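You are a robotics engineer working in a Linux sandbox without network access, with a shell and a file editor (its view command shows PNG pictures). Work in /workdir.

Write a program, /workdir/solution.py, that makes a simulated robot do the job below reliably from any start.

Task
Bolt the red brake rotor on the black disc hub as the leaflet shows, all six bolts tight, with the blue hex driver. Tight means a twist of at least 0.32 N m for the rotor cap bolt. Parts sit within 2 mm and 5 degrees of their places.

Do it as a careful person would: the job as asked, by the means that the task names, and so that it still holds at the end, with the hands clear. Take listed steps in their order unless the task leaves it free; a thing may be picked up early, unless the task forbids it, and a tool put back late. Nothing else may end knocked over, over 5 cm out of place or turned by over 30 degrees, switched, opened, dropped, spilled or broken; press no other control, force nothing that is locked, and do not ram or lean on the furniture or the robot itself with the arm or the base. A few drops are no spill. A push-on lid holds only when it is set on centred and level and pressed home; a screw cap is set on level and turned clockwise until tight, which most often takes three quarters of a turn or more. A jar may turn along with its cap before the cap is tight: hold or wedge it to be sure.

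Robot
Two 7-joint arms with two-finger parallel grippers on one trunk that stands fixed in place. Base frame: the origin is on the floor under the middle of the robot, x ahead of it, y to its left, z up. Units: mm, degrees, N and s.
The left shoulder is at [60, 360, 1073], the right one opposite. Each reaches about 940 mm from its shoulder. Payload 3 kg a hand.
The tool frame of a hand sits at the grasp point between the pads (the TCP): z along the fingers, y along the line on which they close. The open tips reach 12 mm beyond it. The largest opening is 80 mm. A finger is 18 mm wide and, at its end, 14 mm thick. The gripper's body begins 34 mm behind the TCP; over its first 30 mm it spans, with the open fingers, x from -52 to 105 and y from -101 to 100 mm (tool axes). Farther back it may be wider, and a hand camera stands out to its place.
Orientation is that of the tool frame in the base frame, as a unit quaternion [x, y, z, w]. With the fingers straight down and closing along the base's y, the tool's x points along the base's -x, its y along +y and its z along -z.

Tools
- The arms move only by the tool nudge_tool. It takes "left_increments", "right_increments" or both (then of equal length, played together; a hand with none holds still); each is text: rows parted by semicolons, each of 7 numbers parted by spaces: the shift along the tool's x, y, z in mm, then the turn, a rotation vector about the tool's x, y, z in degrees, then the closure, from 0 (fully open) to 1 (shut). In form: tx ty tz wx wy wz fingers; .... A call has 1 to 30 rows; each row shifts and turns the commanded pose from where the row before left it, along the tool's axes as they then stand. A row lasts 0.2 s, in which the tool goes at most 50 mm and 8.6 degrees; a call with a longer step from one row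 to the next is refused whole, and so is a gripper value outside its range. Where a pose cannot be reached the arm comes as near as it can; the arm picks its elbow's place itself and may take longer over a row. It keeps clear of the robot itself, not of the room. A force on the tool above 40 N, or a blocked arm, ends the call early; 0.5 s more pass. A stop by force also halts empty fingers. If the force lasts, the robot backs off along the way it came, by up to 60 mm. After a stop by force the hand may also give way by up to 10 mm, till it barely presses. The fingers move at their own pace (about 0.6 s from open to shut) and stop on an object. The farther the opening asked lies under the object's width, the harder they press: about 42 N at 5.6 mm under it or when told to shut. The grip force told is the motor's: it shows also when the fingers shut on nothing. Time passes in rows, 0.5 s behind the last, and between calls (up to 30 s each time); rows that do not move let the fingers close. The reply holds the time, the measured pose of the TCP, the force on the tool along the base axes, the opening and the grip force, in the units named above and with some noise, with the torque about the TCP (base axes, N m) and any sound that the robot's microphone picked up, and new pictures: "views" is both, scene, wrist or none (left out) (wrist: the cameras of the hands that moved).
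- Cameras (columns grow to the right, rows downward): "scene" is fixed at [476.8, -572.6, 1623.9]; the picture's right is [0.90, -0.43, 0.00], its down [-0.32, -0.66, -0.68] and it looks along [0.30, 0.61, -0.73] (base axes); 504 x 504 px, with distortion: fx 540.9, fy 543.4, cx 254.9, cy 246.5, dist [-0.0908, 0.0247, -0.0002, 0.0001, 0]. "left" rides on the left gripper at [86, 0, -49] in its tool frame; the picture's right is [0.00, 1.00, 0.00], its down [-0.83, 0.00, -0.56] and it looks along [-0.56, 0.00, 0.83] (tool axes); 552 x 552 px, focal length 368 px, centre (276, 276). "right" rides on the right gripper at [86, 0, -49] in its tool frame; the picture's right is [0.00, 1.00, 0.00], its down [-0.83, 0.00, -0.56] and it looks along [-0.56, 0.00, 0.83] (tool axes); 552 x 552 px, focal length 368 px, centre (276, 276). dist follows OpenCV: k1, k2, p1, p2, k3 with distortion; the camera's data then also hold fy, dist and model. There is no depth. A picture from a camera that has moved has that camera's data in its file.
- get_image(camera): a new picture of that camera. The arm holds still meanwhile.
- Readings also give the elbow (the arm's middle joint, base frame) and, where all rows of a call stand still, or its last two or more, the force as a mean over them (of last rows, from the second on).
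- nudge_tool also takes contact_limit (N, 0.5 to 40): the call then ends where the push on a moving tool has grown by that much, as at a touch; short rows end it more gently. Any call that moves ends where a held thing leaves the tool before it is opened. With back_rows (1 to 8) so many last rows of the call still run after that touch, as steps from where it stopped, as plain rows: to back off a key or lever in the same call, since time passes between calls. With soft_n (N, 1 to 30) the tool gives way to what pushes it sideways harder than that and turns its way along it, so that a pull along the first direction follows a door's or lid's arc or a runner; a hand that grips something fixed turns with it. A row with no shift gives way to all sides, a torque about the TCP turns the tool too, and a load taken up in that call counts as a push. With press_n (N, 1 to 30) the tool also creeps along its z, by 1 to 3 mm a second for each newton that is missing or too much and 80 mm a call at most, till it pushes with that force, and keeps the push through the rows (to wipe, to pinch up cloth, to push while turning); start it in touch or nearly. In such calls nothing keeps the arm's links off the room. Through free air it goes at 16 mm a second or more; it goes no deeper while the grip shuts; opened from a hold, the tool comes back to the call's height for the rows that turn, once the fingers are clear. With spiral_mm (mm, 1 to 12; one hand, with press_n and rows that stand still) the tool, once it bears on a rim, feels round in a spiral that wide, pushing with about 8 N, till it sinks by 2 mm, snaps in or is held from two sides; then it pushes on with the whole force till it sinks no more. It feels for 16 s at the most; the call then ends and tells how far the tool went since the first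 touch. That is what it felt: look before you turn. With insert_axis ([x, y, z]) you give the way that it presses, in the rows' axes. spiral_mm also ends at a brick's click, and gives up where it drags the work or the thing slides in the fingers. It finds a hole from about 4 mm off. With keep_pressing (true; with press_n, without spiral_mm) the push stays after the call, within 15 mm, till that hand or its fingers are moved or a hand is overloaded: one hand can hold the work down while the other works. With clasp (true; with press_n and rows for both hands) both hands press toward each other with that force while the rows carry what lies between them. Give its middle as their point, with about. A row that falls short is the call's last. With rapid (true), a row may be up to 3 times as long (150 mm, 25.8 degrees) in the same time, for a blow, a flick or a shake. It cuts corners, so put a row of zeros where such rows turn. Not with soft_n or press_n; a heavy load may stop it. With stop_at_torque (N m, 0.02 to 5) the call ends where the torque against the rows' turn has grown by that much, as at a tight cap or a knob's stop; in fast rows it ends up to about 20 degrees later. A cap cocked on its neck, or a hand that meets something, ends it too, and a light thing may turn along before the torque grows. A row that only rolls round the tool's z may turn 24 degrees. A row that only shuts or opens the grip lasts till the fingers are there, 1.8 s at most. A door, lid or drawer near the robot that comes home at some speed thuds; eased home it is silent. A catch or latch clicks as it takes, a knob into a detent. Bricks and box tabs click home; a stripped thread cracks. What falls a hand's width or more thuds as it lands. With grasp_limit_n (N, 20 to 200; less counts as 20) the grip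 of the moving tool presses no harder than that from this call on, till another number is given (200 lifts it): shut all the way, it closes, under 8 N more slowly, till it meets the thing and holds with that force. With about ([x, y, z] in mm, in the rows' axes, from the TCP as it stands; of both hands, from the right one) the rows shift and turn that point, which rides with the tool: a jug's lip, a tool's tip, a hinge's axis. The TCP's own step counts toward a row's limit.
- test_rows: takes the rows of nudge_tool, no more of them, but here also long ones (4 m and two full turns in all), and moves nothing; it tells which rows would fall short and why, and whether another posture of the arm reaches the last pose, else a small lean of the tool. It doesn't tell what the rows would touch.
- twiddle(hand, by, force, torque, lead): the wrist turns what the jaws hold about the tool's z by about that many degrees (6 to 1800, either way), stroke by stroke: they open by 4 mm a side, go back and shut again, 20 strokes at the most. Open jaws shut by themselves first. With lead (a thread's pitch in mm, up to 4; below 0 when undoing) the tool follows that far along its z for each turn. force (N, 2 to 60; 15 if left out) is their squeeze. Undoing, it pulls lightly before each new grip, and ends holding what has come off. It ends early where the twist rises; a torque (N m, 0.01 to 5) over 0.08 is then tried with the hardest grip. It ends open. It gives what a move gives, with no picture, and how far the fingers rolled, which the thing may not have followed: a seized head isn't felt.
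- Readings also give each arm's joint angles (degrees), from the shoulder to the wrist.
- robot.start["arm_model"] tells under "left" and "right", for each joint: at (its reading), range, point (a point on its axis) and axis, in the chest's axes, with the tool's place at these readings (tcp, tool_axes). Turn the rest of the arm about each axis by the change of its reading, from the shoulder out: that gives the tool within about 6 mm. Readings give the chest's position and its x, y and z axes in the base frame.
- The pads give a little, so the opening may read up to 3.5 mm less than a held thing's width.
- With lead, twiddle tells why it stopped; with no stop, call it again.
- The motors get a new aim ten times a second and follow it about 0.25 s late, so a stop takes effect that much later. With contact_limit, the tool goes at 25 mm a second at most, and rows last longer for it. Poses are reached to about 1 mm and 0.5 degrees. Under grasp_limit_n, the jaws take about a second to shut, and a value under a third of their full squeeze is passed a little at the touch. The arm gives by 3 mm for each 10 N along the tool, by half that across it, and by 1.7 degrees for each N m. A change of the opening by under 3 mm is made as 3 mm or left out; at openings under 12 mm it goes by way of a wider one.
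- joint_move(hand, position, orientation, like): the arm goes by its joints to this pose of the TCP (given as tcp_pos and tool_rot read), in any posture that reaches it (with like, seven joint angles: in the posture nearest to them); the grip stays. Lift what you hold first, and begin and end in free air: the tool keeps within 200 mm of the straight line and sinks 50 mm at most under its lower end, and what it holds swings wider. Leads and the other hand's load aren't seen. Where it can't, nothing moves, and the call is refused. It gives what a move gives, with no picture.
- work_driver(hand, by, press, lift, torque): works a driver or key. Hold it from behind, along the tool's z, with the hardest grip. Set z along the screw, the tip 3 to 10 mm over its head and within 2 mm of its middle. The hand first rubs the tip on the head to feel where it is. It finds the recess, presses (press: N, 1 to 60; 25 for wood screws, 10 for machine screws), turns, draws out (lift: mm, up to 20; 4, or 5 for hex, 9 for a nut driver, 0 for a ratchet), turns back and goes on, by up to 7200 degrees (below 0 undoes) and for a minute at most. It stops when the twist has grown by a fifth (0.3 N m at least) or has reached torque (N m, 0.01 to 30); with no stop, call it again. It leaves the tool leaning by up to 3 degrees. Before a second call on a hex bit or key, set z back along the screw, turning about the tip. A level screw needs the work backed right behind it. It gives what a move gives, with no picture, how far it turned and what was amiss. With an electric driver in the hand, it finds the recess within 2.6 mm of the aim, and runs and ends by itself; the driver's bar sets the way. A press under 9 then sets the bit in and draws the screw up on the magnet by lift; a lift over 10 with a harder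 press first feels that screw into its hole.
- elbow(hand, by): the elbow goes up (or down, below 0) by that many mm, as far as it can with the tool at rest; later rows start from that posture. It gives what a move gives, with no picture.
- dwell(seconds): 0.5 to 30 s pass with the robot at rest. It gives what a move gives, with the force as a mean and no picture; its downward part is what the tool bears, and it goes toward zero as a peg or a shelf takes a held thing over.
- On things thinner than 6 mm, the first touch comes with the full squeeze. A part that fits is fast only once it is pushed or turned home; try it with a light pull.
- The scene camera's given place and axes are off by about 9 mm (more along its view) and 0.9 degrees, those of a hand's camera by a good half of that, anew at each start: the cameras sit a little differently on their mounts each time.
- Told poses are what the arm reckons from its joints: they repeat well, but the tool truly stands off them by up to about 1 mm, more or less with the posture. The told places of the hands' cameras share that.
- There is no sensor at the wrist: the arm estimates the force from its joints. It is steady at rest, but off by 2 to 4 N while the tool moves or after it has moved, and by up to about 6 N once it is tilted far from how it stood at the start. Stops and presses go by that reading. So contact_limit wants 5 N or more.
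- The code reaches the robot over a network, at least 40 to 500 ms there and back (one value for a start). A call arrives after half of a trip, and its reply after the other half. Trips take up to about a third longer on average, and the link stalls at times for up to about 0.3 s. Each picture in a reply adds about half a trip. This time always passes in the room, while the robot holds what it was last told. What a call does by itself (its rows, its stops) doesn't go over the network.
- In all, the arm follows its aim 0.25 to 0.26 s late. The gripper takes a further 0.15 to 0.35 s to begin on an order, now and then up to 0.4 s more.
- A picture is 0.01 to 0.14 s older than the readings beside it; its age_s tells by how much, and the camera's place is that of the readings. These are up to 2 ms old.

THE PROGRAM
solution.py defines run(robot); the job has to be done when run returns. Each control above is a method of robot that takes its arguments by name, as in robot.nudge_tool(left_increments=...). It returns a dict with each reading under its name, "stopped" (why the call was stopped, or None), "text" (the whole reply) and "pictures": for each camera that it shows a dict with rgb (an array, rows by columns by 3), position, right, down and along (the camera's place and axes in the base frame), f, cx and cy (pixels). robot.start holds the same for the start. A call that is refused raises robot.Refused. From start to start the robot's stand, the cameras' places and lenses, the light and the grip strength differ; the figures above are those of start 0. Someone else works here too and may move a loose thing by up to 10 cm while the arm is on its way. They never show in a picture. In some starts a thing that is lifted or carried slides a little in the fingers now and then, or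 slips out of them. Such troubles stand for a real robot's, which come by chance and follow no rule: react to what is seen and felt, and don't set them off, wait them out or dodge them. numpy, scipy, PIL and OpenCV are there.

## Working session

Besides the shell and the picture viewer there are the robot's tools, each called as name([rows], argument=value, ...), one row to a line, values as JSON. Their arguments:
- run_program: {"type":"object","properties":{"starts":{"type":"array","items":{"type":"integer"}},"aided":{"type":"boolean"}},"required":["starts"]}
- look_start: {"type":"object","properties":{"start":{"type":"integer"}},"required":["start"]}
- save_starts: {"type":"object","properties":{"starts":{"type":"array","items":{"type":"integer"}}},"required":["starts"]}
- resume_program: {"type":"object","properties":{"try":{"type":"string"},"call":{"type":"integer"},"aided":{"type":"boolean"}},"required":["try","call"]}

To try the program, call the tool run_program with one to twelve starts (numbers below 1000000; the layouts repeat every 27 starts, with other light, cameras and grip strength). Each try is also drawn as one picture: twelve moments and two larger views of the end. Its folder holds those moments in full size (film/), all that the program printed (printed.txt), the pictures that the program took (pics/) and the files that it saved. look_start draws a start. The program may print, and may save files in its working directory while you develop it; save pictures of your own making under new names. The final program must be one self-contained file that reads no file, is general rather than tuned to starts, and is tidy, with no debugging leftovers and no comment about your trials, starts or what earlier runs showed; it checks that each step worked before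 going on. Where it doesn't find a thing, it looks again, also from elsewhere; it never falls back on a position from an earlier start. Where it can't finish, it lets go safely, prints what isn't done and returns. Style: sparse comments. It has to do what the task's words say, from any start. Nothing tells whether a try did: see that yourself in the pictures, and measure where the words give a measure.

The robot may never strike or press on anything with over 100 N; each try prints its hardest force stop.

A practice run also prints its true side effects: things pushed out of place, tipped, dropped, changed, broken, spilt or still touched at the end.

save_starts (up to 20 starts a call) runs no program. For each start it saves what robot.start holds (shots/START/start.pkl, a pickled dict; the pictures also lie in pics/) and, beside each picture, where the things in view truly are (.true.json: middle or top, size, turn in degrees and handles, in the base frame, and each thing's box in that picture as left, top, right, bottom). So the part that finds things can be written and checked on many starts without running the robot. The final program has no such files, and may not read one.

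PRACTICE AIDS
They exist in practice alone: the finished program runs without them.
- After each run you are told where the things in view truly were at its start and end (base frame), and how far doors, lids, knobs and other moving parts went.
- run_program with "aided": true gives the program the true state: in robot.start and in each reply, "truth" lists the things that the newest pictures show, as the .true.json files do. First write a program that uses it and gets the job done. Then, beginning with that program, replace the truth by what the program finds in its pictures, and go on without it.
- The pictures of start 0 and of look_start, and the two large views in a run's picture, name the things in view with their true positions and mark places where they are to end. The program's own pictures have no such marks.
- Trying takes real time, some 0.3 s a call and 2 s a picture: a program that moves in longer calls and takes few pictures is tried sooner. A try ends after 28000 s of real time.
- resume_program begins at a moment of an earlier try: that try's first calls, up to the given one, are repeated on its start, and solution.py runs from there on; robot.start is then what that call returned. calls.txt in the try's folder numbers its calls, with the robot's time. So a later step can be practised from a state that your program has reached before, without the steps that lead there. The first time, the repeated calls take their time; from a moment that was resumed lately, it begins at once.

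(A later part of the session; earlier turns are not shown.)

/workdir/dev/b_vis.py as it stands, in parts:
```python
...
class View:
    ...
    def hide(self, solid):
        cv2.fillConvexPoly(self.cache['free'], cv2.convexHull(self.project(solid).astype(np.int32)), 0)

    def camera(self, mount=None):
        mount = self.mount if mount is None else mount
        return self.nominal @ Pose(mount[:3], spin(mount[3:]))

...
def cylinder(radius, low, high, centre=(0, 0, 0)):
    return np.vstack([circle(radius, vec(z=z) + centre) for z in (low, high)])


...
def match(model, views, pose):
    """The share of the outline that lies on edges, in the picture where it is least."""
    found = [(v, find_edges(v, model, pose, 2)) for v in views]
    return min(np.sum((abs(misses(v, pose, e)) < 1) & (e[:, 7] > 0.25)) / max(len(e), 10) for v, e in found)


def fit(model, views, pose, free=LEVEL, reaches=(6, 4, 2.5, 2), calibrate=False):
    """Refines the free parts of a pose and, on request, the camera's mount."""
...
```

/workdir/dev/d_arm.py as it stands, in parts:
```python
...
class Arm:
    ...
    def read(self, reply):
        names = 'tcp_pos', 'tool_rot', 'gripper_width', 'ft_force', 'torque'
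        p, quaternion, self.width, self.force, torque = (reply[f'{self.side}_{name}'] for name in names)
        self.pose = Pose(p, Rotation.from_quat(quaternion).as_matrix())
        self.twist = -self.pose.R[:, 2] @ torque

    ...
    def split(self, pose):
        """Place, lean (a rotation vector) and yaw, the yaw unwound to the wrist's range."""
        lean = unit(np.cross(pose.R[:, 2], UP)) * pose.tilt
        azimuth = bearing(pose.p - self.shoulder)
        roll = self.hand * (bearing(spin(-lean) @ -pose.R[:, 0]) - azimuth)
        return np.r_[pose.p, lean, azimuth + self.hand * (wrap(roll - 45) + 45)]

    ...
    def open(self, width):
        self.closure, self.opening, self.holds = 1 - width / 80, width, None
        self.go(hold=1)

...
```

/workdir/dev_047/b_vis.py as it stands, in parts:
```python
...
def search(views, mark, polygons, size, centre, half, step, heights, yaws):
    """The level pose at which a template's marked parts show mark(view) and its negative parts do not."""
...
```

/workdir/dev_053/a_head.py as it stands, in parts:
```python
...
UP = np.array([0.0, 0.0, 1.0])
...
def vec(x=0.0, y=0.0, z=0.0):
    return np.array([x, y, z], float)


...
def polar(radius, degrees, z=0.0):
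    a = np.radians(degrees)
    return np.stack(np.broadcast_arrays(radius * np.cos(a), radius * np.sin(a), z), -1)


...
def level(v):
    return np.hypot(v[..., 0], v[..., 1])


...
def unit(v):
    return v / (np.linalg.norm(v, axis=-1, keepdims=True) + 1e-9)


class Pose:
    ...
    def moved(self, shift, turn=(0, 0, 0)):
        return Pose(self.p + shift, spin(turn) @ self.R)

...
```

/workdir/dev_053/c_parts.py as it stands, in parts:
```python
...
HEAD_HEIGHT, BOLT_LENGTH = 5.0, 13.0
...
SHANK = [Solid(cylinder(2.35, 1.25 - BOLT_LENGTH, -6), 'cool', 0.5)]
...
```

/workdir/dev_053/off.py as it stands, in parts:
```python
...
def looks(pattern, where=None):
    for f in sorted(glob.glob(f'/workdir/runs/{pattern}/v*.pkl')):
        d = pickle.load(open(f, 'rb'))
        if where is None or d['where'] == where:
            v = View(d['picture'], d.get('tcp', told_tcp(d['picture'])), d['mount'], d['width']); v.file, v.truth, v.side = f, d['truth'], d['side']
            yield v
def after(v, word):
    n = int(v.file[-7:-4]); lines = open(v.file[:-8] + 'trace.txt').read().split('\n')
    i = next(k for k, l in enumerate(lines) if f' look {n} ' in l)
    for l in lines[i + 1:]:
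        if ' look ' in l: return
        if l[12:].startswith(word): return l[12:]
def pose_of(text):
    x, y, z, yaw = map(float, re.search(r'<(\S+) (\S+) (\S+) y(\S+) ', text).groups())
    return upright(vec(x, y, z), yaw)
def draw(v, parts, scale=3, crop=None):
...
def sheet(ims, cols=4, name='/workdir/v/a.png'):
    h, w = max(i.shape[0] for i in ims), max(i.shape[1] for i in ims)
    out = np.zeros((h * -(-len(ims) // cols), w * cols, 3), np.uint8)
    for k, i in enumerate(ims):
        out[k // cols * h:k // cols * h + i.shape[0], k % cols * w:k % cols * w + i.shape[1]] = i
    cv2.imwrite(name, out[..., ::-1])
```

```bash
cd /workdir && awk '$1>=545 && $1<=620' runs/055_start184/trace.txt | grep -v " look " | grep -E "seen|flat|depth|plan|felt|TROUBLE|=====|TRUE|NOW rotor" | cut -c1-170; grep " cal " runs/055_start184/trace.txt | cut -c1-120
```

```text
 547 1336.9 felt [-0.03 -0.2   0.86]
 551 1343.1 ===== take_bolt
 553 1349.9         TRUE rotor cap bolt [720.00 -37.00 943.00] 76.00 1 [937.00 950.00]
 553 1349.9         TRUE blue hex driver [750.00 -220.00 871.00] 90.00 0 [809.00 933.00]
 553 1349.9 seen rotor <736.02 -30.14 931.78 y-30.70 t0.00> 0.63 moved [ 0.08 -0.14 -0.11] tried 0
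 553 1349.9 seen bolt <718.80 -37.36 949.57 y-0.37 t0.53> 0.53 moved [-0.79  0.06  0.  ] tried 0
 556 1357.8 depth -0.07 [0.15 0.23 0.19] <2.65 -0.20 9.75 y26.60 t8.00>
 559 1366.2 flat -0.19 7.20
 561 1369.1         TRUE rotor cap bolt [721.00 -37.00 943.00] 76.00 0 [937.00 950.00]
 561 1369.1 seen rotor <735.80 -30.11 931.68 y-30.71 t0.00> 0.64 moved [-0.22  0.03 -0.1 ] tried 0
 561 1369.1 seen bolt <717.72 -38.23 949.18 y0.12 t0.09> 0.60 moved [-1.7  -0.46  0.  ] tried 0
 566 1380.6 depth -0.10 [-0.32 -0.01  0.1 ] <0.97 -0.27 10.29 y26.60 t8.00>
 569 1389.0 flat 0.30 7.20
 571 1392.0         TRUE rotor cap bolt [722.00 -36.00 944.00] 76.00 0 [938.00 951.00]
 571 1392.0 seen rotor <736.27 -29.87 932.02 y-30.69 t0.00> 0.63 moved [0.47 0.24 0.34] tried 0
 571 1392.0 seen bolt <720.04 -37.26 951.02 y0.14 t0.10> 0.47 moved [0.6  0.51 0.  ] tried 0
 575 1401.8 depth -0.10 [-0.07  0.27  0.1 ] <1.64 -0.23 9.55 y26.60 t8.00>
 578 1410.4 flat -0.20 7.20
 580 1413.2         TRUE rotor cap bolt [722.00 -37.00 943.00] 75.00 0 [937.00 950.00]
 580 1413.2 seen rotor <736.23 -29.96 931.81 y-30.68 t0.00> 0.63 moved [-0.04 -0.09 -0.2 ] tried 0
 580 1413.2 seen bolt <718.71 -38.38 949.41 y-0.36 t0.10> 0.50 moved [-1.44 -0.32  0.  ] tried 0
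 583 1420.4 depth -1.10 [ 0.02 -0.44  1.1 ] <0.28 -0.29 10.15 y26.60 t8.00>
 586 1428.8         TRUE rotor cap bolt [635.00 -133.00 837.00] -95.00 6 [830.00 844.00]
 586 1428.8         TRUE black disc hub [736.00 -30.00 877.00] -90.00 0 [809.00 945.00]
 586 1428.8 seen rack <639.88 -199.24 826.00 y-0.15 t0.00> 0.96 moved [-0.44  0.24  0.  ] tried 0
 586 1428.8 seen bolt <637.20 -131.02 843.22 y-166.72 t0.35> 0.53 moved [ 0.28 -0.03  0.  ] tried 0
 591 1439.2 depth -0.61 [-0.33 -0.13  0.61] <0.08 -0.25 10.18 y26.60 t8.00>
 594 1447.4 flat -0.51 7.20
 596 1450.4         TRUE rotor cap bolt [633.00 -134.00 838.00] -95.00 5 [831.00 845.00]
 596 1450.4 seen rack <640.82 -199.40 826.00 y-0.17 t0.00> 0.96 moved [ 0.94 -0.16  0.  ] tried 0
 596 1450.4 seen bolt <637.53 -131.48 843.30 y-166.74 t0.31> 0.47 moved [ 0.42 -0.    0.  ] tried 0
 601 1461.6 depth 0.20 [-0.04  0.32 -0.2 ] <-0.16 -0.25 10.73 y26.60 t8.00>
 604 1470.1 flat -0.00 7.20
 606 1473.4         TRUE rotor cap bolt [635.00 -134.00 839.00] -96.00 4 [832.00 846.00]
 606 1473.4 seen rack <640.88 -199.39 826.00 y-0.13 t0.00> 0.97 moved [0.06 0.02 0.  ] tried 0
 606 1473.4 seen bolt <639.80 -130.26 844.30 y-166.77 t0.34> 0.52 moved [1.23 1.54 0.  ] tried 0
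 609 1480.7 depth 0.00 [-0.28 -0.01  0.01] <-2.08 0.07 10.99 y26.60 t8.00>
 612 1488.7 flat 0.39 7.20
 614 1491.9         TRUE rotor cap bolt [634.00 -135.00 839.00] -96.00 4 [832.00 846.00]
 614 1491.9 seen rack <640.56 -199.92 826.00 y-0.12 t0.00> 0.97 moved [-0.33 -0.54  0.  ] tried 0
 614 1491.9 seen bolt <638.49 -131.56 844.50 y-166.81 t0.30> 0.50 moved [-0.46 -0.25  0.  ] tried 0
 617 1498.9 depth -0.40 [-0.25 -0.09  0.41] <-1.62 0.08 10.52 y26.60 t8.00>
 618 1500.6 ##### TROUBLE the bolt does not enter its hole
 618 1500.6 ===== trouble
 619 1500.6         NOW rotor cap bolt [635.00 -134.00 841.00] -97.00 3 [835.00 848.00]
 619 1500.6         NOW rotor cap bolt [754.00 -42.00 936.00] -129.00 0 [929.00 942.00]
 619 1500.6         NOW rotor cap bolt [737.00 -8.00 936.00] -6.00 0 [929.00 942.00]
 619 1500.6         NOW rotor cap bolt [717.00 -18.00 931.00] -110.00 0 [924.00 937.00]
 619 1500.6         NOW rotor cap bolt [755.00 -20.00 931.00] -68.00 0 [924.00 937.00]
 619 1500.6         NOW rotor cap bolt [734.00 -52.00 931.00] -7.00 0 [924.00 937.00]
 620 1500.6         NOW rotor cap bolt [635.00 -134.00 841.00] -97.00 3 [835.00 848.00]
 620 1500.6         NOW rotor cap bolt [754.00 -42.00 936.00] -129.00 0 [929.00 942.00]
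 620 1500.6         NOW rotor cap bolt [737.00 -8.00 936.00] -6.00 0 [929.00 942.00]
 620 1500.6         NOW rotor cap bolt [717.00 -18.00 931.00] -110.00 0 [924.00 937.00]
 620 1500.6         NOW rotor cap bolt [755.00 -20.00 931.00] -68.00 0 [924.00 937.00]
 620 1500.6         NOW rotor cap bolt [734.00 -52.00 931.00] -7.00 0 [924.00 937.00]
  16   28.6 cal [-2.7  -5.98 -0.81  0.35 -0.05 -0.22] [0.98 1.00 1.00]
  25   52.5 cal [ 3.01 -7.17  6.24  0.13  0.07  0.41] [0.90 1.00 1.00]
  77  164.6 cal [ 3.37 -7.14  6.2   0.15 -0.07  0.57] [0.83 0.75 0.66 0.73]
 167  355.0 cal [ 3.07 -7.1   6.23  0.14  0.06  0.47] [0.69 0.73 0.66 0.70]
 226  484.6 cal [ 3.34 -7.25  6.17  0.1  -0.06  0.53] [0.80 0.76 0.69 0.72]
 636 1534.0 cal [ 3.23 -7.21  6.15  0.14 -0.02  0.47] [0.69 0.72 0.69 0.72]
 714 1710.4 cal [ 3.32 -7.04  6.27  0.17 -0.05  0.54] [0.76 0.72 0.66 0.69]
```

```bash
cd /workdir && cat > dev/t75.py <<'EOF'
exec(open('/workdir/dev/off.py').read())
ims = []
for v in looks('055_start184', 'lower_bolt'):
    t = after(v, 'seen bolt')
    if not t: continue
    x, y, z = pose_of(t).p
    true = [q for q in v.truth if 'bolt' in q['name'] and level(np.array(q['centre']) - vec(x, y)) < 8]
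    print(v.file[-8:], t[:60], [q['centre'] for q in true])
    b = Pose(vec(x, y, z))
    ims.append(draw(v, [(SHANK, b)], 6, (b.p - UP * 9, 25)))
sheet(ims[:20], 5)
EOF
python3 dev/t75.py
```

```text
v030.pkl seen bolt <735.37 -54.29 949.80 y-0.40 t0.16> 0.79 moved [ 0 [[735.0, -53.0, 944.0]]
v033.pkl seen bolt <755.32 -21.82 950.60 y-0.37 t0.22> 0.74 moved [-0 [[755.0, -21.0, 945.0]]
v036.pkl seen bolt <714.30 -16.28 949.40 y0.08 t0.29> 1.00 moved [-0. [[715.0, -17.0, 943.0]]
v108.pkl seen bolt <737.10 -11.82 950.40 y-0.11 t0.35> 0.76 moved [-0 [[737.0, -11.0, 944.0]]
v111.pkl seen bolt <752.24 -39.57 948.90 y0.21 t0.07> 0.53 moved [-1. [[753.0, -40.0, 943.0]]
v114.pkl seen bolt <718.80 -37.36 949.57 y-0.37 t0.53> 0.53 moved [-0 [[720.0, -37.0, 943.0]]
v115.pkl seen bolt <717.72 -38.23 949.18 y0.12 t0.09> 0.60 moved [-1. [[721.0, -37.0, 943.0]]
v116.pkl seen bolt <720.04 -37.26 951.02 y0.14 t0.10> 0.47 moved [0.6 [[722.0, -36.0, 944.0]]
v117.pkl seen bolt <718.71 -38.38 949.41 y-0.36 t0.10> 0.50 moved [-1 [[722.0, -37.0, 943.0]]
v118.pkl seen bolt <637.20 -131.02 843.22 y-166.72 t0.35> 0.53 moved  [[635.0, -133.0, 837.0]]
v119.pkl seen bolt <637.53 -131.48 843.30 y-166.74 t0.31> 0.47 moved  [[633.0, -134.0, 838.0]]
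v120.pkl seen bolt <639.80 -130.26 844.30 y-166.77 t0.34> 0.52 moved  [[635.0, -134.0, 839.0]]
v121.pkl seen bolt <638.49 -131.56 844.50 y-166.81 t0.30> 0.50 moved  [[634.0, -135.0, 839.0]]
v136.pkl seen bolt <718.19 -37.90 949.20 y-0.21 t0.24> 0.52 moved [-1 [[725.0, -35.0, 944.0]]
v137.pkl seen bolt <717.45 -37.86 949.26 y0.01 t0.33> 0.46 moved [-2. []
v138.pkl seen bolt <719.84 -37.81 949.89 y0.32 t0.39> 0.62 moved [0.7 [[727.0, -35.0, 947.0]]
v139.pkl seen bolt <722.32 -36.30 953.71 y0.00 t0.33> 0.46 moved [1.8 [[727.0, -35.0, 948.0]]
v140.pkl seen bolt <635.28 -134.65 842.91 y-166.57 t0.28> 0.62 moved  [[633.0, -136.0, 838.0]]
v156.pkl seen bolt <720.94 -39.04 949.27 y0.03 t0.51> 0.53 moved [0.1 [[720.0, -39.0, 943.0]]
```

View /workdir/v/a.png

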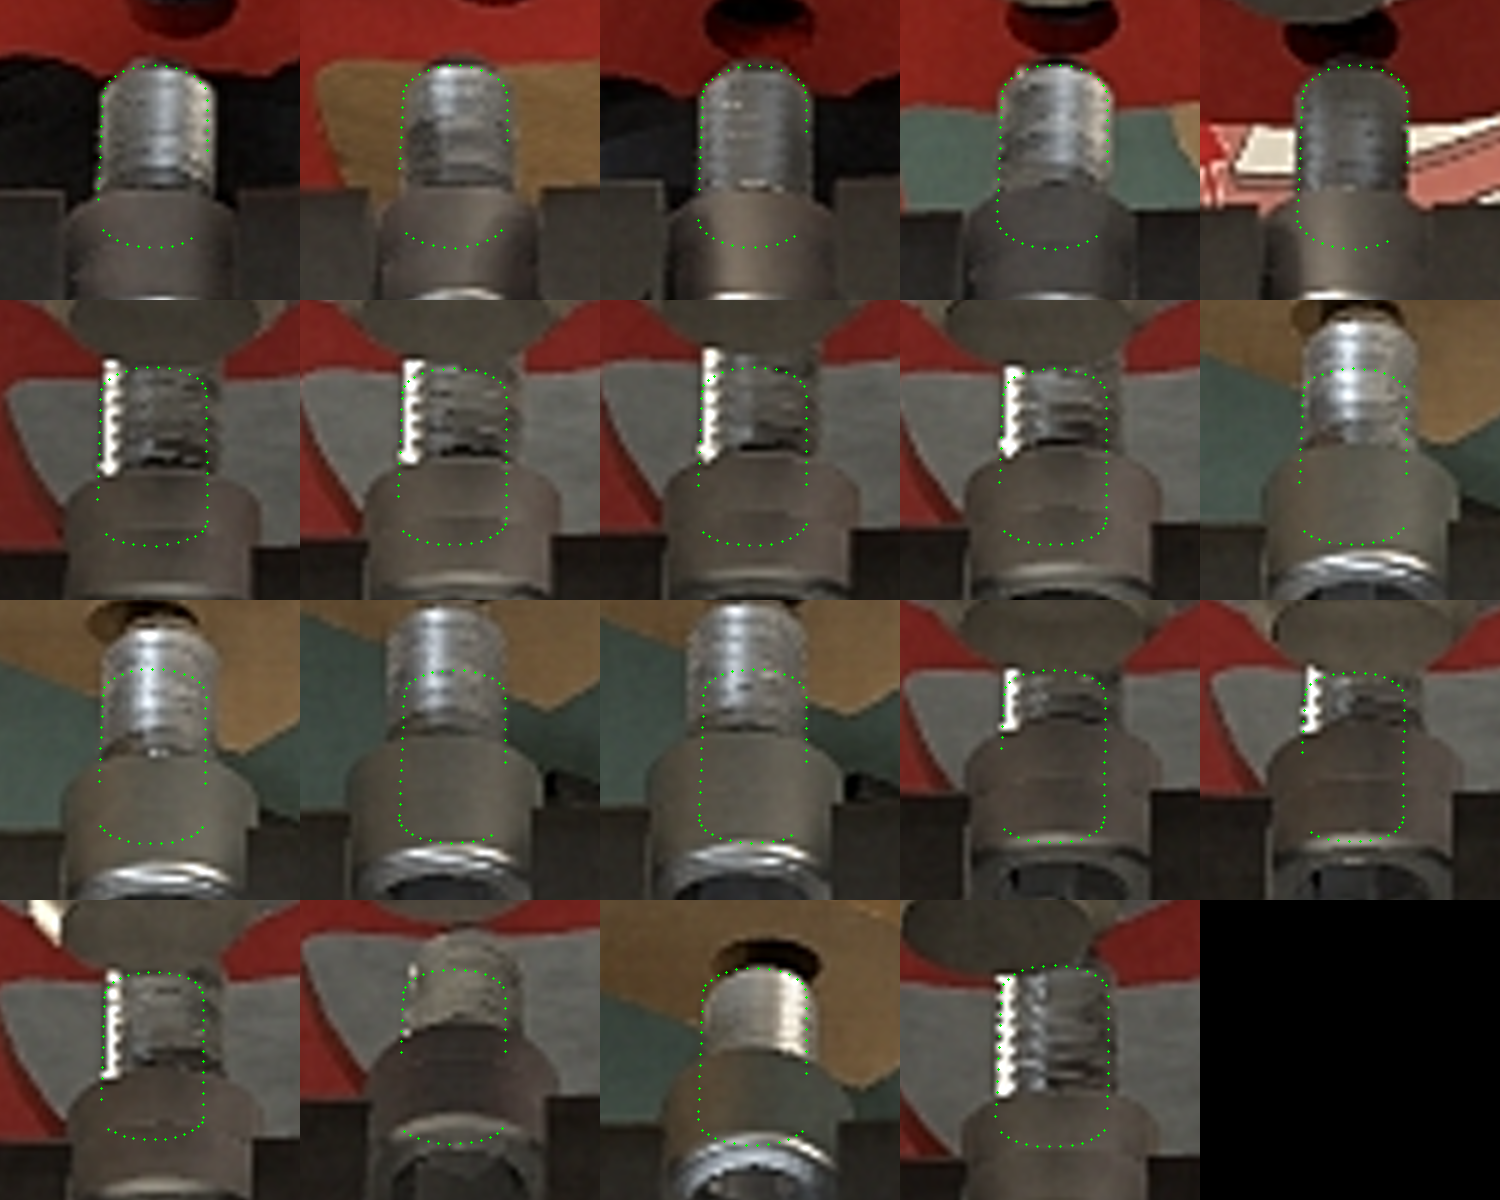

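```bash
cd /workdir && cat > dev/t76.py <<'EOF'
import glob, re, collections, sys
C = collections.defaultdict(list)
for d in sorted(sum((glob.glob(f'runs/{r}_start*') for r in sys.argv[1:]), [])):
    pitch, n, depths = None, 0, []
    for l in open(d + '/trace.txt'):
        w = l[12:].split()
        if w and w[0] == 'plan': pitch, depths = w[1], []; yaw = float(re.findall(r' y(\S+)', l)[1])
        if w and w[0] == 'depth': depths.append(float(w[1]))
        if '===== start_bolt' in l or 'does not enter' in l:
            C[pitch, n].append(len(depths) if 'start_bolt' in l else 9); n += 'start_bolt' in l
for k in sorted(C, key=str): print(k, len(C[k]), sorted(collections.Counter(C[k]).items()))
EOF
python3 dev/t76.py 035 036 037 050 055; grep -h " plan " runs/05[05]*/trace.txt | awk '{print $4, $5}' | sort | uniq -c
```

```text
     56 0 0
      2 15 4
      6 8 3.50Traceback (most recent call last):
  File "/workdir/dev/t76.py", line 7, in <module>
    if w and w[0] == 'plan': pitch, depths = w[1], []; yaw = float(re.findall(r' y(\S+)', l)[1])
                                                                   ~~~~~~~~~~~~~~~~~~~~~~~~~^^^
IndexError: list index out of range
```

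```bash
cd /workdir && sed -i "s/; yaw = float.*//" dev/t76.py && python3 dev/t76.py 035 036 037 038 039 04? 050 055; for r in 035 036 037 050; do echo $r $(ls -d runs/${r}_* | wc -l) $(grep -l "^Done" runs/${r}_*/printed.txt | wc -l); done; grep -h "plan " runs/055_start184/trace.txt runs/055_start181/trace.txt runs/055_start180/trace.txt | cut -c1-140
```

```text
035 8 0
036 5 0
037 8 0
050 2 2
  77  164.6 plan 0 0 41.80 <640.72 -270.38 839.27 y-169.95 t0.00> <734.28 -52.28 949.50 y-93.28 t0.00>
  96  209.8 plan 0 0 37.45 <640.02 -242.51 839.27 y-170.11 t0.00> <755.29 -20.23 949.46 y-153.22 t0.00>
 116  250.0 plan 0 0 29.08 <640.20 -214.54 839.27 y169.87 t0.00> <717.42 -17.97 949.15 y146.81 t0.00>
 500 1242.4 plan 0 0 18.65 <640.67 -186.27 838.80 y-170.09 t0.00> <737.05 -8.46 949.96 y-93.48 t0.00>
 520 1282.2 plan 0 0 14.29 <640.50 -157.77 838.80 y-170.09 t0.00> <754.16 -41.85 949.61 y146.32 t0.00>
 541 1323.3 plan 8 3.50 13.26 <642.41 -128.70 839.94 y-140.12 t8.00> <714.62 -40.57 950.83 y26.37 t8.00>
 730 1749.6 plan 8 3.50 13.96 <642.34 -129.05 839.94 y-140.16 t8.00> <715.01 -40.36 950.85 y26.37 t8.00>
  78  148.8 plan 0 0 41.80 <640.02 -270.00 838.94 y-170.12 t0.00> <734.26 -52.19 949.63 y-93.13 t0.00>
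  98  191.1 plan 0 0 37.58 <639.94 -242.00 838.94 y-170.10 t0.00> <754.69 -20.32 949.41 y-153.05 t0.00>
 117  224.4 plan 0 0 28.52 <640.04 -214.23 838.94 y169.82 t0.00> <716.86 -18.05 949.03 y146.94 t0.00>
 352  770.8 plan 0 0 20.21 <639.80 -186.14 839.58 y-170.08 t0.00> <736.78 -7.59 949.42 y-93.55 t0.00>
 373  807.4 plan 0 0 15.63 <638.99 -158.45 839.58 y9.83 t0.00> <754.01 -41.36 949.19 y-33.75 t0.00>
 394  844.7 plan 8 3.50 13.90 <641.95 -128.69 840.72 y-140.11 t8.00> <714.47 -39.67 950.55 y26.28 t8.00>
  94  166.6 plan 0 0 41.80 <640.27 -219.62 838.77 y-169.99 t0.00> <697.74 13.01 949.81 y-90.50 t0.00>
 113  201.8 plan 0 0 36.64 <640.56 -191.55 838.77 y-170.02 t0.00> <718.17 44.67 949.62 y-152.50 t0.00>
 133  231.6 plan 0 0 24.75 <640.33 -163.50 838.77 y139.94 t0.00> <680.24 46.26 949.42 y147.51 t0.00>
 421  861.4 plan 0 0 21.58 <640.14 -135.58 839.14 y119.97 t0.00> <699.64 56.86 949.93 y-92.51 t0.00>
 450  911.6 plan 0 0 14.73 <639.91 -107.22 839.14 y-139.98 t0.00> <717.85 23.32 949.57 y147.26 t0.00>
 479  958.1 plan 15 4 11.64 <641.01 -78.74 841.06 y-130.09 t15.00> <679.37 24.85 951.32 y27.35 t15.00>Traceback (most recent call last):
  File "/workdir/dev/t76.py", line 5, in <module>
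    for l in open(d + '/trace.txt'):
             ~~~~^^^^^^^^^^^^^^^^^^
FileNotFoundError: [Errno 2] No such file or directory: 'runs/040_start143/trace.txt'
```

```bash
cd /workdir && cat > dev/t76.py <<'EOF'
import glob, collections, sys
C = collections.defaultdict(list)
for f in sorted(sum((glob.glob(f'runs/{r}_start*/trace.txt') for r in sys.argv[1:]), [])):
    pitch, n, depths = None, 0, []
    for l in open(f):
        w = l[12:].split()
        if w and w[0] == 'plan': pitch, depths = w[1], []
        if w and w[0] == 'depth': depths.append(float(w[1]))
        if '===== start_bolt' in l or 'does not enter' in l:
            C[pitch, n].append(len(depths) if 'start_bolt' in l else 9); n += 'start_bolt' in l
for k in sorted(C, key=str): print(k, len(C[k]), sorted(collections.Counter(C[k]).items()))
EOF
python3 dev/t76.py '03[2-9]' '04?' 050 055; grep -E "plan|depth|seen bolt" runs/055_start180/trace.txt | tail -14 | cut -c1-130
```

```text
('0', 0) 81 [(1, 57), (2, 7), (3, 1), (4, 1), (5, 1), (9, 14)]
('0', 1) 68 [(1, 54), (2, 5), (4, 1), (7, 1), (9, 7)]
('0', 2) 64 [(1, 51), (2, 6), (9, 7)]
('0', 3) 34 [(1, 27), (2, 4), (3, 1), (9, 1), (12, 1)]
('0', 4) 32 [(1, 29), (2, 3)]
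('0', 5) 7 [(1, 7)]
('15', 5) 2 [(1, 1), (3, 1)]
('8', 5) 24 [(1, 16), (2, 5), (9, 3)]
 462  929.8 seen bolt <715.69 25.03 949.30 y-0.18 t0.30> 0.91 moved [-1.42  1.    0.  ] tried 0
 465  935.7 depth -0.63 [ 0.07 -0.1   0.83] <1.86 0.03 8.49 y147.26 t0.00>
 470  945.2 seen bolt <716.49 23.01 949.61 y0.34 t0.31> 0.68 moved [ 0.53 -0.28  0.  ] tried 0
 475  953.6 depth 3.20 [-0.23 -0.26 -3.19] <1.27 0.04 8.98 y147.26 t0.00>
 479  958.1 seen bolt <716.90 23.53 941.60 y0.00 t0.00> 1.00 moved [-1.21  0.1   0.  ] tried 0
 479  958.1 plan 15 4 11.64 <641.01 -78.74 841.06 y-130.09 t15.00> <679.37 24.85 951.32 y27.35 t15.00>
 482  963.3 seen bolt <640.64 -79.41 831.34 y0.00 t0.00> 0.85 moved [0.11 0.06 0.  ] tried 0
 491  979.5 seen bolt <681.46 26.34 948.38 y-0.28 t0.06> 0.38 moved [-3.17 -1.19  0.  ] tried 0
 495  986.1 depth -0.98 [-0.65 -0.36  0.82] <0.40 -0.19 10.89 y28.16 t15.00>
 500  995.5 seen bolt <688.56 29.65 947.92 y0.19 t0.16> 0.40 moved [3.83 2.12 0.  ] tried 2
 503 1002.0 depth 0.20 [-0.34 -0.52 -0.19] <4.82 -0.15 10.49 y28.16 t15.00>
 508 1011.8 seen bolt <682.03 26.31 948.40 y-0.20 t0.32> 0.54 moved [-3.06 -1.31  0.  ] tried 0
 511 1016.4 depth 1.70 [-0.13 -0.2  -1.71] <1.64 -0.19 11.47 y28.16 t15.00>
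 515 1020.6 seen bolt <679.83 25.23 941.66 y0.00 t0.00> 0.76 moved [1.43 0.18 0.  ] tried 0
```

```bash
cd /workdir && python3 dev/t76.py 050 051 052 053 055; cat > dev/t77.py <<'EOF'
exec(open('/workdir/dev/off.py').read())
rows = []
for v in list(looks('05[0-5]_start*', 'lower_bolt')):
    t = after(v, 'seen bolt')
    if not t: continue
    m = np.array(re.search(r'moved \[([^]]*)\]', t).group(1).split(), float)
    bolt = Pose(pose_of(t).p - m)
    true = [q for q in v.truth if 'bolt' in q['name'] and np.linalg.norm(np.array(q['centre']) - bolt.p) < 13]
    if not true: continue
    true = true[0]
    v.hide(bolt(cylinder(3.5, -HEAD_HEIGHT, 0)))
    xhat = polar(1, v.tool.yaw)
    # error of the tip across the line of sight, in terms of tool x at the estimated height
    sight = unit(bolt.p - UP * 13 - v.camera().p)
    tip = np.array(true['centre']) - UP * 6.5
    tip = tip + sight * (bolt.p[2] - 13 - tip[2]) / sight[2]
    res = []
    for x in (0, -2, 2, -4, 4):
        p = fit(SHANK, [v], bolt.moved(x * xhat), (0, 1), (5, 3, 2))
        res += [(p.p - tip) @ xhat, match(SHANK, [v], p)]
    rows.append((v.file[14:], round(v.tool.tilt), true['tilt'], bolt.p[2] > 900, (bolt.p - tip) @ xhat, np.array(res)))
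pickle.dump(rows, open('/tmp/rows77.pkl', 'wb'))
print(len(rows))
for r in rows:
    e, s = r[5][::2], r[5][1::2]
    first = next((i for i in range(4) if s[i] > 0.32), np.argmax(s[:4]))
    if abs(e[first]) > 1.3 or abs(e[np.argmax(s)]) > 1.3: print(*r[:4], '%.1f' % r[4], e.round(1), s)
EOF
timeout 550 python3 dev/t77.py
```

```text
('0', 0) 27 [(1, 27)]
('0', 1) 14 [(1, 13), (2, 1)]
('0', 2) 14 [(1, 12), (2, 2)]
('0', 3) 7 [(1, 6), (2, 1)]
('0', 4) 7 [(1, 6), (2, 1)]
('15', 5) 2 [(1, 1), (3, 1)]
('8', 5) 7 [(1, 3), (2, 2), (9, 2)]
98
050_start172/v069.pkl 0 0 True 2.0 [ 2.4 -0.7  2.4 -0.7  6.2] [0.81 0.57 0.81 0.57 0.49]
050_start172/v072.pkl 0 0 True 2.5 [ 2.3  2.3  2.3 -2.8  4.6] [0.67 0.67 0.67 0.5  0.32]
050_start172/v075.pkl 0 1 True 2.0 [ 2.5  2.5  2.5 -1.5  4.9] [1.   1.   1.   0.71 0.45]
050_start172/v087.pkl 0 0 True 1.6 [ 1.5  1.4  1.4 -0.7  4.3] [0.74 0.7  0.74 0.47 0.43]
050_start172/v090.pkl 0 3 True 2.3 [ 1.8  1.8  4.7 -0.2  4.7] [0.87 0.87 0.5  0.41 0.5 ]
050_start172/v094.pkl 8 7 True 3.8 [2.  2.  4.6 2.  7.1] [0.59 0.59 0.38 0.59 0.2 ]
050_start173/v031.pkl 0 0 True 1.0 [ 1.4  1.4  1.4 -3.   3.3] [0.94 0.94 0.94 0.15 0.39]
050_start173/v034.pkl 0 0 True 1.8 [ 1.9  1.9  1.9 -2.2  4.9] [0.95 0.95 0.95 0.17 0.48]
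050_start173/v037.pkl 0 0 True 1.2 [ 1.3  1.3  1.3 -2.8  4.3] [0.89 0.89 0.89 0.08 0.37]
050_start173/v049.pkl 0 0 True 2.9 [ 2.9  2.9  2.9 -1.1  5.4] [0.93 0.93 0.93 0.   0.36]
050_start173/v052.pkl 0 0 True 2.4 [ 2.9  2.9  2.9 -1.6  5.7] [0.88 0.94 0.94 0.   0.36]
050_start173/v055.pkl 8 0 True 1.8 [1.9 1.9 1.9 1.9 4.7] [0.69 0.69 0.62 0.62 0.28]
050_start173/v056.pkl 8 0 True 2.4 [1.5 1.5 3.3 1.5 4.3] [0.66 0.66 0.47 0.66 0.43]
052_start191/v077.pkl 0 0 True 0.6 [ 1.9 -2.2  1.9 -1.   5.1] [0.78 0.29 0.78 0.4  0.37]
052_start192/v150.pkl 0 1 True 0.4 [ 2.   2.   1.9 -3.6  4.9] [0.72 0.59 0.7  0.   0.29]
052_start193/v088.pkl 0 1 True 3.0 [ 3.   3.   3.  -1.   6.1] [0.78 0.78 0.78 0.   0.54]
052_start195/v093.pkl 0 1 True 1.5 [ 2.1  2.1  2.1 -2.8  4.2] [0.95 0.95 0.95 0.25 0.5 ]
052_start196/v119.pkl 0 1 True 2.5 [ 2.8  2.8  2.8 -1.9  5.8] [0.84 0.85 0.84 0.38 0.53]
053_start189/v164.pkl 0 0 True 2.2 [ 2.8  2.8  2.8 -1.8  6.3] [1.   1.   1.   0.15 0.17]
053_start190/v155.pkl 0 0 True 0.6 [ 1.5 -0.9  1.5 -3.4  6.2] [0.74 0.28 0.74 0.14 0.32]
053_start192/v179.pkl 0 1 True 0.8 [ 1.7  1.7  1.7 -1.   3.9] [0.71 0.71 0.71 0.11 0.43]
053_start193/v143.pkl 0 1 True 1.4 [ 1.9 -0.9  1.9 -2.6  4.5] [1.   0.53 1.   0.17 0.29]
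053_start194/v289.pkl 0 0 True 6.0 [5.1 5.1 7.7 2.  9.8] [0.62 0.57 0.25 0.24 0.16]
053_start195/v188.pkl 0 0 True 1.2 [ 1.8  1.8  1.9 -1.1  1.9] [0.91 0.91 0.91 0.45 0.91]
055_start174/v030.pkl 0 1 True 0.7 [ 1.5 -0.8  1.4 -2.7  4.1] [0.79 0.45 0.75 0.41 0.48]
055_start174/v033.pkl 0 0 True 0.4 [ 2.1 -2.4  2.1 -2.9  3.2] [0.58 0.5  0.53 0.44 0.43]
055_start174/v034.pkl 0 0 True 2.8 [ 2.2  2.2  6.  -2.7  6. ] [0.67 0.67 0.24 0.5  0.26]
055_start174/v037.pkl 1 1 True 1.7 [ 2.9  2.9  2.9 -2.5  5.2] [0.95 0.95 0.91 0.67 0.39]
055_start175/v050.pkl 0 1 True -0.3 [ 1.3 -2.3  1.3 -4.3  1.3] [1.   0.   1.   0.18 1.  ]
055_start175/v053.pkl 0 0 True -0.5 [ 1.4 -2.5  1.4 -4.5  1.4] [1.   0.   1.   0.27 1.  ]
055_start175/v056.pkl 0 1 True 0.7 [ 2.   2.   2.  -3.3  4.7] [1.   1.   1.   0.2  0.37]
055_start175/v084.pkl 0 0 True 2.3 [ 3.1  3.1  3.1 -1.7  5.6] [1.   1.   1.   0.   0.31]
055_start176/v030.pkl 0 1 True 1.6 [ 2.2  2.2  2.2 -0.1  4.6] [0.65 0.65 0.65 0.25 0.48]
055_start176/v033.pkl 0 0 True 1.1 [ 1.7  1.7  1.7 -4.7  3.7] [0.82 0.82 0.82 0.3  0.43]
055_start176/v036.pkl 0 0 True 0.7 [ 1.5 -1.8  1.5 -1.8  4.7] [0.78 0.56 0.82 0.39 0.4 ]
055_start176/v037.pkl 0 0 True 3.6 [2.7 2.7 5.8 0.6 5.8] [0.68 0.68 0.42 0.44 0.42]
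055_start176/v095.pkl 0 0 True 0.4 [ 1.3 -2.6  1.3 -4.1  3.3] [0.88 0.18 0.88 0.62 0.53]
055_start176/v098.pkl 0 0 True 0.1 [ 2.1 -2.6  2.1 -6.1  2.1] [0.75 0.56 0.75 1.   0.75]
055_start176/v101.pkl 8 1 True 2.5 [ 2.7  2.7  2.7 -0.1  6.1] [0.67 0.67 0.67 0.56 0.32]
055_start177/v031.pkl 0 1 True 1.6 [ 1.5  1.5  1.5 -2.1  6. ] [0.88 0.88 0.88 0.36 0.21]
055_start177/v034.pkl 0 0 True 2.2 [ 2.3  2.3  2.3 -1.8  6.1] [0.65 0.54 0.6  0.   0.47]
055_start177/v038.pkl 0 0 True 2.6 [2.  2.  5.2 2.  5.2] [0.85 0.85 0.41 0.85 0.41]
055_start178/v056.pkl 0 0 True 2.8 [ 3.2  3.2  3.2 -1.7  5.3] [0.88 0.88 0.88 0.86 0.58]
055_start179/v036.pkl 0 0 True 0.3 [ 1.9 -3.3  1.9 -3.7  1.9] [1.   0.75 1.   0.5  1.  ]
055_start180/v037.pkl 0 0 True 0.6 [ 2.8  0.6  2.8 -1.8  2.8] [0.95 0.48 0.95 0.44 0.95]
055_start180/v077.pkl 0 0 True 0.2 [ 1.9 -0.3  1.9 -2.6  4.1] [0.91 0.81 0.91 0.5  0.34]
055_start180/v078.pkl 0 0 True 2.6 [ 2.   2.   3.4 -2.3  5.6] [0.68 0.68 0.45 0.8  0.32]
055_start180/v081.pkl 15 2 True 1.0 [-2.3 -3.9  5.1 -4.   7.3] [0.38 0.52 0.21 0.48 0.39]
055_start180/v082.pkl 15 2 True -2.4 [-2.1 -1.8  1.9 -8.3  1.9] [0.14 0.11 0.4  0.43 0.4 ]
055_start180/v083.pkl 15 2 True 3.3 [ 0.   0.   4.9 -3.4  9.3] [0.54 0.54 0.22 0.62 0.38]
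055_start181/v030.pkl 0 1 True 0.2 [ 1.5 -1.2  1.5 -2.   3.8] [0.83 0.5  0.83 0.41 0.41]
055_start181/v033.pkl 0 0 True 1.7 [ 2.5  0.6  2.5 -3.   2.6] [0.96 0.45 0.96 0.58 0.96]
055_start181/v036.pkl 0 0 True 0.7 [ 1.8  1.8  1.8 -4.4  4.8] [1.   1.   1.   0.4  0.53]
055_start181/v064.pkl 0 0 True 1.7 [ 1.6  1.6  4.1 -0.9  4.1] [0.85 0.85 0.5  0.43 0.5 ]
055_start181/v067.pkl 0 0 True 1.4 [ 2.3  2.3  2.3 -4.1  4.8] [1.   1.   1.   0.1  0.52]
055_start181/v070.pkl 8 1 True 1.6 [ 1.3  1.3  1.3 -2.1  5. ] [0.56 0.58 0.56 0.48 0.38]
055_start182/v031.pkl 0 2 True 3.5 [ 3.1  3.1  5.2 -0.5  7.3] [0.92 0.92 0.25 0.1  0.29]
055_start182/v034.pkl 0 0 True 3.1 [ 2.8  2.8  6.  -0.9  6. ] [0.8  0.92 0.5  0.3  0.5 ]
055_start182/v037.pkl 0 0 True 2.4 [ 2.2  2.2  2.2 -1.6  6.2] [1.  1.  1.  0.  0.3]
055_start183/v054.pkl 0 0 True 0.3 [ 1.3  1.3  1.3 -3.7  3.9] [1.   1.   1.   0.07 0.54]
055_start184/v030.pkl 0 0 True 1.5 [ 2.3  2.3  2.3 -2.7  4.5] [0.79 0.79 0.79 0.33 0.65]
055_start184/v033.pkl 0 0 True 0.6 [ 1.4 -2.   1.3 -4.7  6.2] [0.78 0.4  0.77 0.71 0.3 ]
055_start184/v111.pkl 0 0 True -0.6 [ 1.7 -2.2  1.7 -5.5  1.7] [0.53 0.61 0.53 0.5  0.53]
055_start184/v114.pkl 8 1 True -0.7 [-1.3 -1.4 -1.4 -1.4  5.1] [0.5  0.5  0.5  0.5  0.26]
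055_start184/v115.pkl 8 0 True -1.2 [-2.9 -2.9  1.5 -2.9  3.5] [0.6  0.6  0.24 0.6  0.25]
055_start184/v116.pkl 8 0 True -4.1 [-3.3 -3.3 -2.  -9.7 -1.8] [0.47 0.47 0.44 0.32 0.47]
055_start184/v117.pkl 8 0 True -2.0 [-3.4 -3.4  3.4 -3.4  3.5] [0.53 0.53 0.24 0.53 0.24]
055_start184/v118.pkl 8 6 False -2.2 [-2.5 -2.5  1.9 -8.6  1.9] [0.55 0.55 0.67 0.37 0.67]
055_start184/v119.pkl 8 5 False -2.5 [-3.4 -4.3  0.9 -4.9  0.9] [0.47 0.34 0.71 0.32 0.71]
055_start184/v120.pkl 8 4 False -1.9 [-3.8 -3.8  1.8 -3.8  1.8] [0.54 0.54 0.51 0.54 0.54]
055_start184/v121.pkl 8 4 False -4.2 [-3.4 -3.4 -3.4 -9.8  2.2] [0.5  0.5  0.5  0.58 0.48]
055_start184/v136.pkl 8 3 True -3.7 [-4.9 -4.9 -2.1 -4.8  1.2] [0.5  0.5  0.24 0.5  0.23]
055_start184/v137.pkl 8 5 True -2.6 [-4.7 -4.6 -1.  -4.7  1.7] [0.43 0.43 0.34 0.43 0.19]
055_start184/v139.pkl 8 18 True -5.4 [-3.2 -7.4 -3.2 -9.4  0.1] [0.5  0.   0.5  0.05 0.49]
055_start184/v156.pkl 8 2 True 0.8 [ 1.2  1.2  1.2 -3.   4.5] [0.52 0.52 0.52 0.56 0.36]
055_start185/v031.pkl 0 1 True 2.5 [ 2.7  2.7  2.7 -1.5  4.8] [0.92 0.92 0.92 0.   0.38]
055_start185/v034.pkl 0 0 True 2.2 [ 2.8  1.8  2.8 -1.8  5.4] [0.94 0.45 0.94 0.2  0.33]
```

```bash
cd /workdir && for f in runs/05[0-5]_start*/trace.txt; do grep -B1 " borne " $f | awk -v f=${f:5:12} '/ go /{for(i=1;i<=NF;i++) if($i=="g") g=$(i+1)} /borne/{printf "%s b%.0f w%.1f g%.0f | ", substr(f,3), $4, $5, g}'; done | fold -w 220; echo; awk '$1>=95 && $1<=116' runs/055_start183/trace.txt | grep -v " look " | cut -c1-170
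```

```text
0_start172 b20 w40.7 g18 | 0_start172 b18 w38.5 g0 | 0_start173 b20 w38.5 g0 | 1_start175 b19 w38.0 g1 | 1_start177 b22 w38.2 g2 | 1_start178 b19 w38.3 g1 | 1_start180 b20 w38.3 g1 | 1_start182 b19 w38.2 g1 | 1_start183 
b19 w38.2 g0 | 1_start185 b22 w38.3 g3 | 2_start186 b20 w37.7 g1 | 2_start187 b20 w37.8 g0 | 2_start188 b19 w38.8 g0 | 2_start189 b19 w38.4 g0 | 2_start191 b22 w38.1 g1 | 2_start193 b20 w38.2 g0 | 2_start194 b21 w38.6 g1
 | 2_start195 b20 w37.5 g1 | 2_start197 b21 w37.9 g0 | 3_start186 b20 w38.2 g2 | 3_start187 b20 w42.8 g19 | 3_start188 b21 w38.4 g0 | 3_start189 b19 w38.4 g0 | 3_start191 b22 w38.0 g1 | 3_start193 b19 w38.2 g1 | 3_start1
94 b20 w38.4 g1 | 3_start195 b20 w37.8 g1 | 3_start197 b21 w38.2 g1 | 4_start162 b19 w38.5 g0 | 4_start164 b20 w38.0 g0 | 4_start166 b21 w38.3 g1 | 4_start167 b22 w38.4 g1 | 4_start168 b19 w38.5 g0 | 4_start170 b20 w38.5
 g0 | 4_start172 b18 w37.6 g0 | 4_start173 b20 w38.5 g0 | 5_start175 b21 w38.4 g1 | 5_start177 b20 w38.2 g1 | 5_start178 b17 w38.6 g0 | 5_start180 b20 w38.3 g0 | 5_start182 b20 w38.0 g2 | 5_start183 b12 w46.0 g29 | 5_sta
rt183 b19 w38.5 g1 | 5_start185 b19 w38.6 g3 | 
  95  170.5 hub <785.54 -8.18 930.89 y-35.06 t0.00> 0.85 0.65
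  95  170.5 hub <785.54 -8.18 930.89 y-35.06 t0.00>
  95  170.5 ===== survey
  95  170.5 place [653.54  48.82 930.89] 3.93
  96  173.0     r go 1 <771.50 -26.50 1019.50 y-124.04 t8.05> e [ 0.1  -0.08  0.07] f [-0.20 0.40 1.20] tw 0.04 w 79.50 g 0.10  
  97  176.3     r go 13 <738.90 -12.70 931.50 y-174.22 t39.80> e [-0.61  0.21 -0.34] f [2.50 -0.50 1.50] tw -0.01 w 79.50 g 0.10  
  98  176.3 seen hub <785.43 -7.27 930.57 y-35.06 t0.00> 0.62 moved [-0.11  0.9  -0.33] tried 0
  99  180.6     r go 16 <767.70 -8.80 897.10 y-174.39 t40.17> e [-0.48  0.25  0.06] f [2.60 -1.60 2.30] tw 0.02 w 79.50 g 0.00  
 100  181.7     r go 2 <767.80 -9.00 897.30 y-174.39 t40.17> e [-0.38  0.05  0.26] f [3.00 -1.50 2.20] tw 0.01 w 79.50 g 0.00  
 101  183.5     r go 1 <767.80 -9.00 897.20 y-174.39 t40.17> e [-0.38  0.05  0.16] f [3.10 -1.40 2.10] tw 0.00 w 38.20 g 0.20  
 102  187.8     r go 18 <773.30 -8.20 918.80 y-174.40 t40.03> e [ 2.14  0.54 -6.24] f [2.90 -1.00 -17.30] tw -0.05 w 38.50 g 0.70  
 102  187.8 borne 19.40 38.50
 103  190.7     r go 11 <727.70 21.40 919.60 y-174.40 t40.03> e [ 1.54  0.4  -5.77] f [2.30 -0.30 -16.90] tw -0.10 w 38.50 g 0.90  
 104  194.4     r go 15 <661.50 49.00 920.90 y-174.40 t40.03> e [ 1.34 -0.5  -4.47] f [2.30 -1.00 -17.50] tw 0.11 w 38.50 g 0.80  
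 105  199.9     r go 24 <639.30 46.90 900.50 y-174.54 t40.03> e [ 3.01 -0.15 -4.54] f [3.80 -1.80 -13.90] tw 0.02 w 38.50 g 0.40  
 106  201.8     r go 5 <634.20 46.90 897.30 y-174.45 t40.18> e [1.89 0.26 1.26] f [2.10 -0.90 3.00] tw -0.04 w 38.20 g 0.00  
 107  203.1     r go 3 <633.10 46.50 895.80 y-174.39 t40.17> e [ 0.79 -0.14 -0.24] f [2.60 -0.70 2.90] tw 0.02 w 38.20 g 0.00  
 108  204.4     r go 3 <632.60 47.20 895.70 y-173.88 t40.17> e [ 0.29  0.56 -0.34] f [2.30 -0.50 3.80] tw -0.02 w 38.20 g 0.00  
 109  206.2     r go 1 <632.60 47.20 895.70 y-173.88 t40.17> e [ 0.15  0.28 -0.17] f [2.30 -0.60 3.80] tw -0.02 w 80.00 g 0.20  
 110  209.2     r go 12 <604.10 43.30 930.60 y-174.13 t39.91> e [ 0.57 -0.38  0.09] f [2.20 -0.60 2.10] tw 0.09 w 80.00 g 0.00  
 110  209.2 ===== move_hub
 111  212.9     r go 14 <399.40 -400.40 1150.80 y179.77 t0.32> e [-0.6 -0.4  0.8] f [-1.60 0.20 1.70] tw 0.04 w 80.00 g 0.10  
 112  216.8     l go 12 <632.00 48.40 1020.80 y-177.81 t7.92> e [0.67 0.48 0.43] f [0.70 3.60 -0.20] tw 0.04 w 68.00 g 0.10  
 113  216.8         TRUE black disc hub [652.00 48.00 877.00] -95.00 0 [809.00 945.00]
 114  219.8     l go 10 <641.10 67.50 1020.90 y122.17 t7.95> e [-0.55 -0.1   0.53] f [-0.10 1.00 1.00] tw 0.03 w 68.00 g 0.10  
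 115  219.8 hub <652.13 47.56 929.63 y-35.17 t0.00> 0.96 0.59
 116  221.5     l go 1 <641.20 67.50 1021.00 y122.17 t7.95> e [-0.17 -0.05  0.36] f [-0.10 1.00 1.00] tw 0.03 w 28.00 g 0.00  
```

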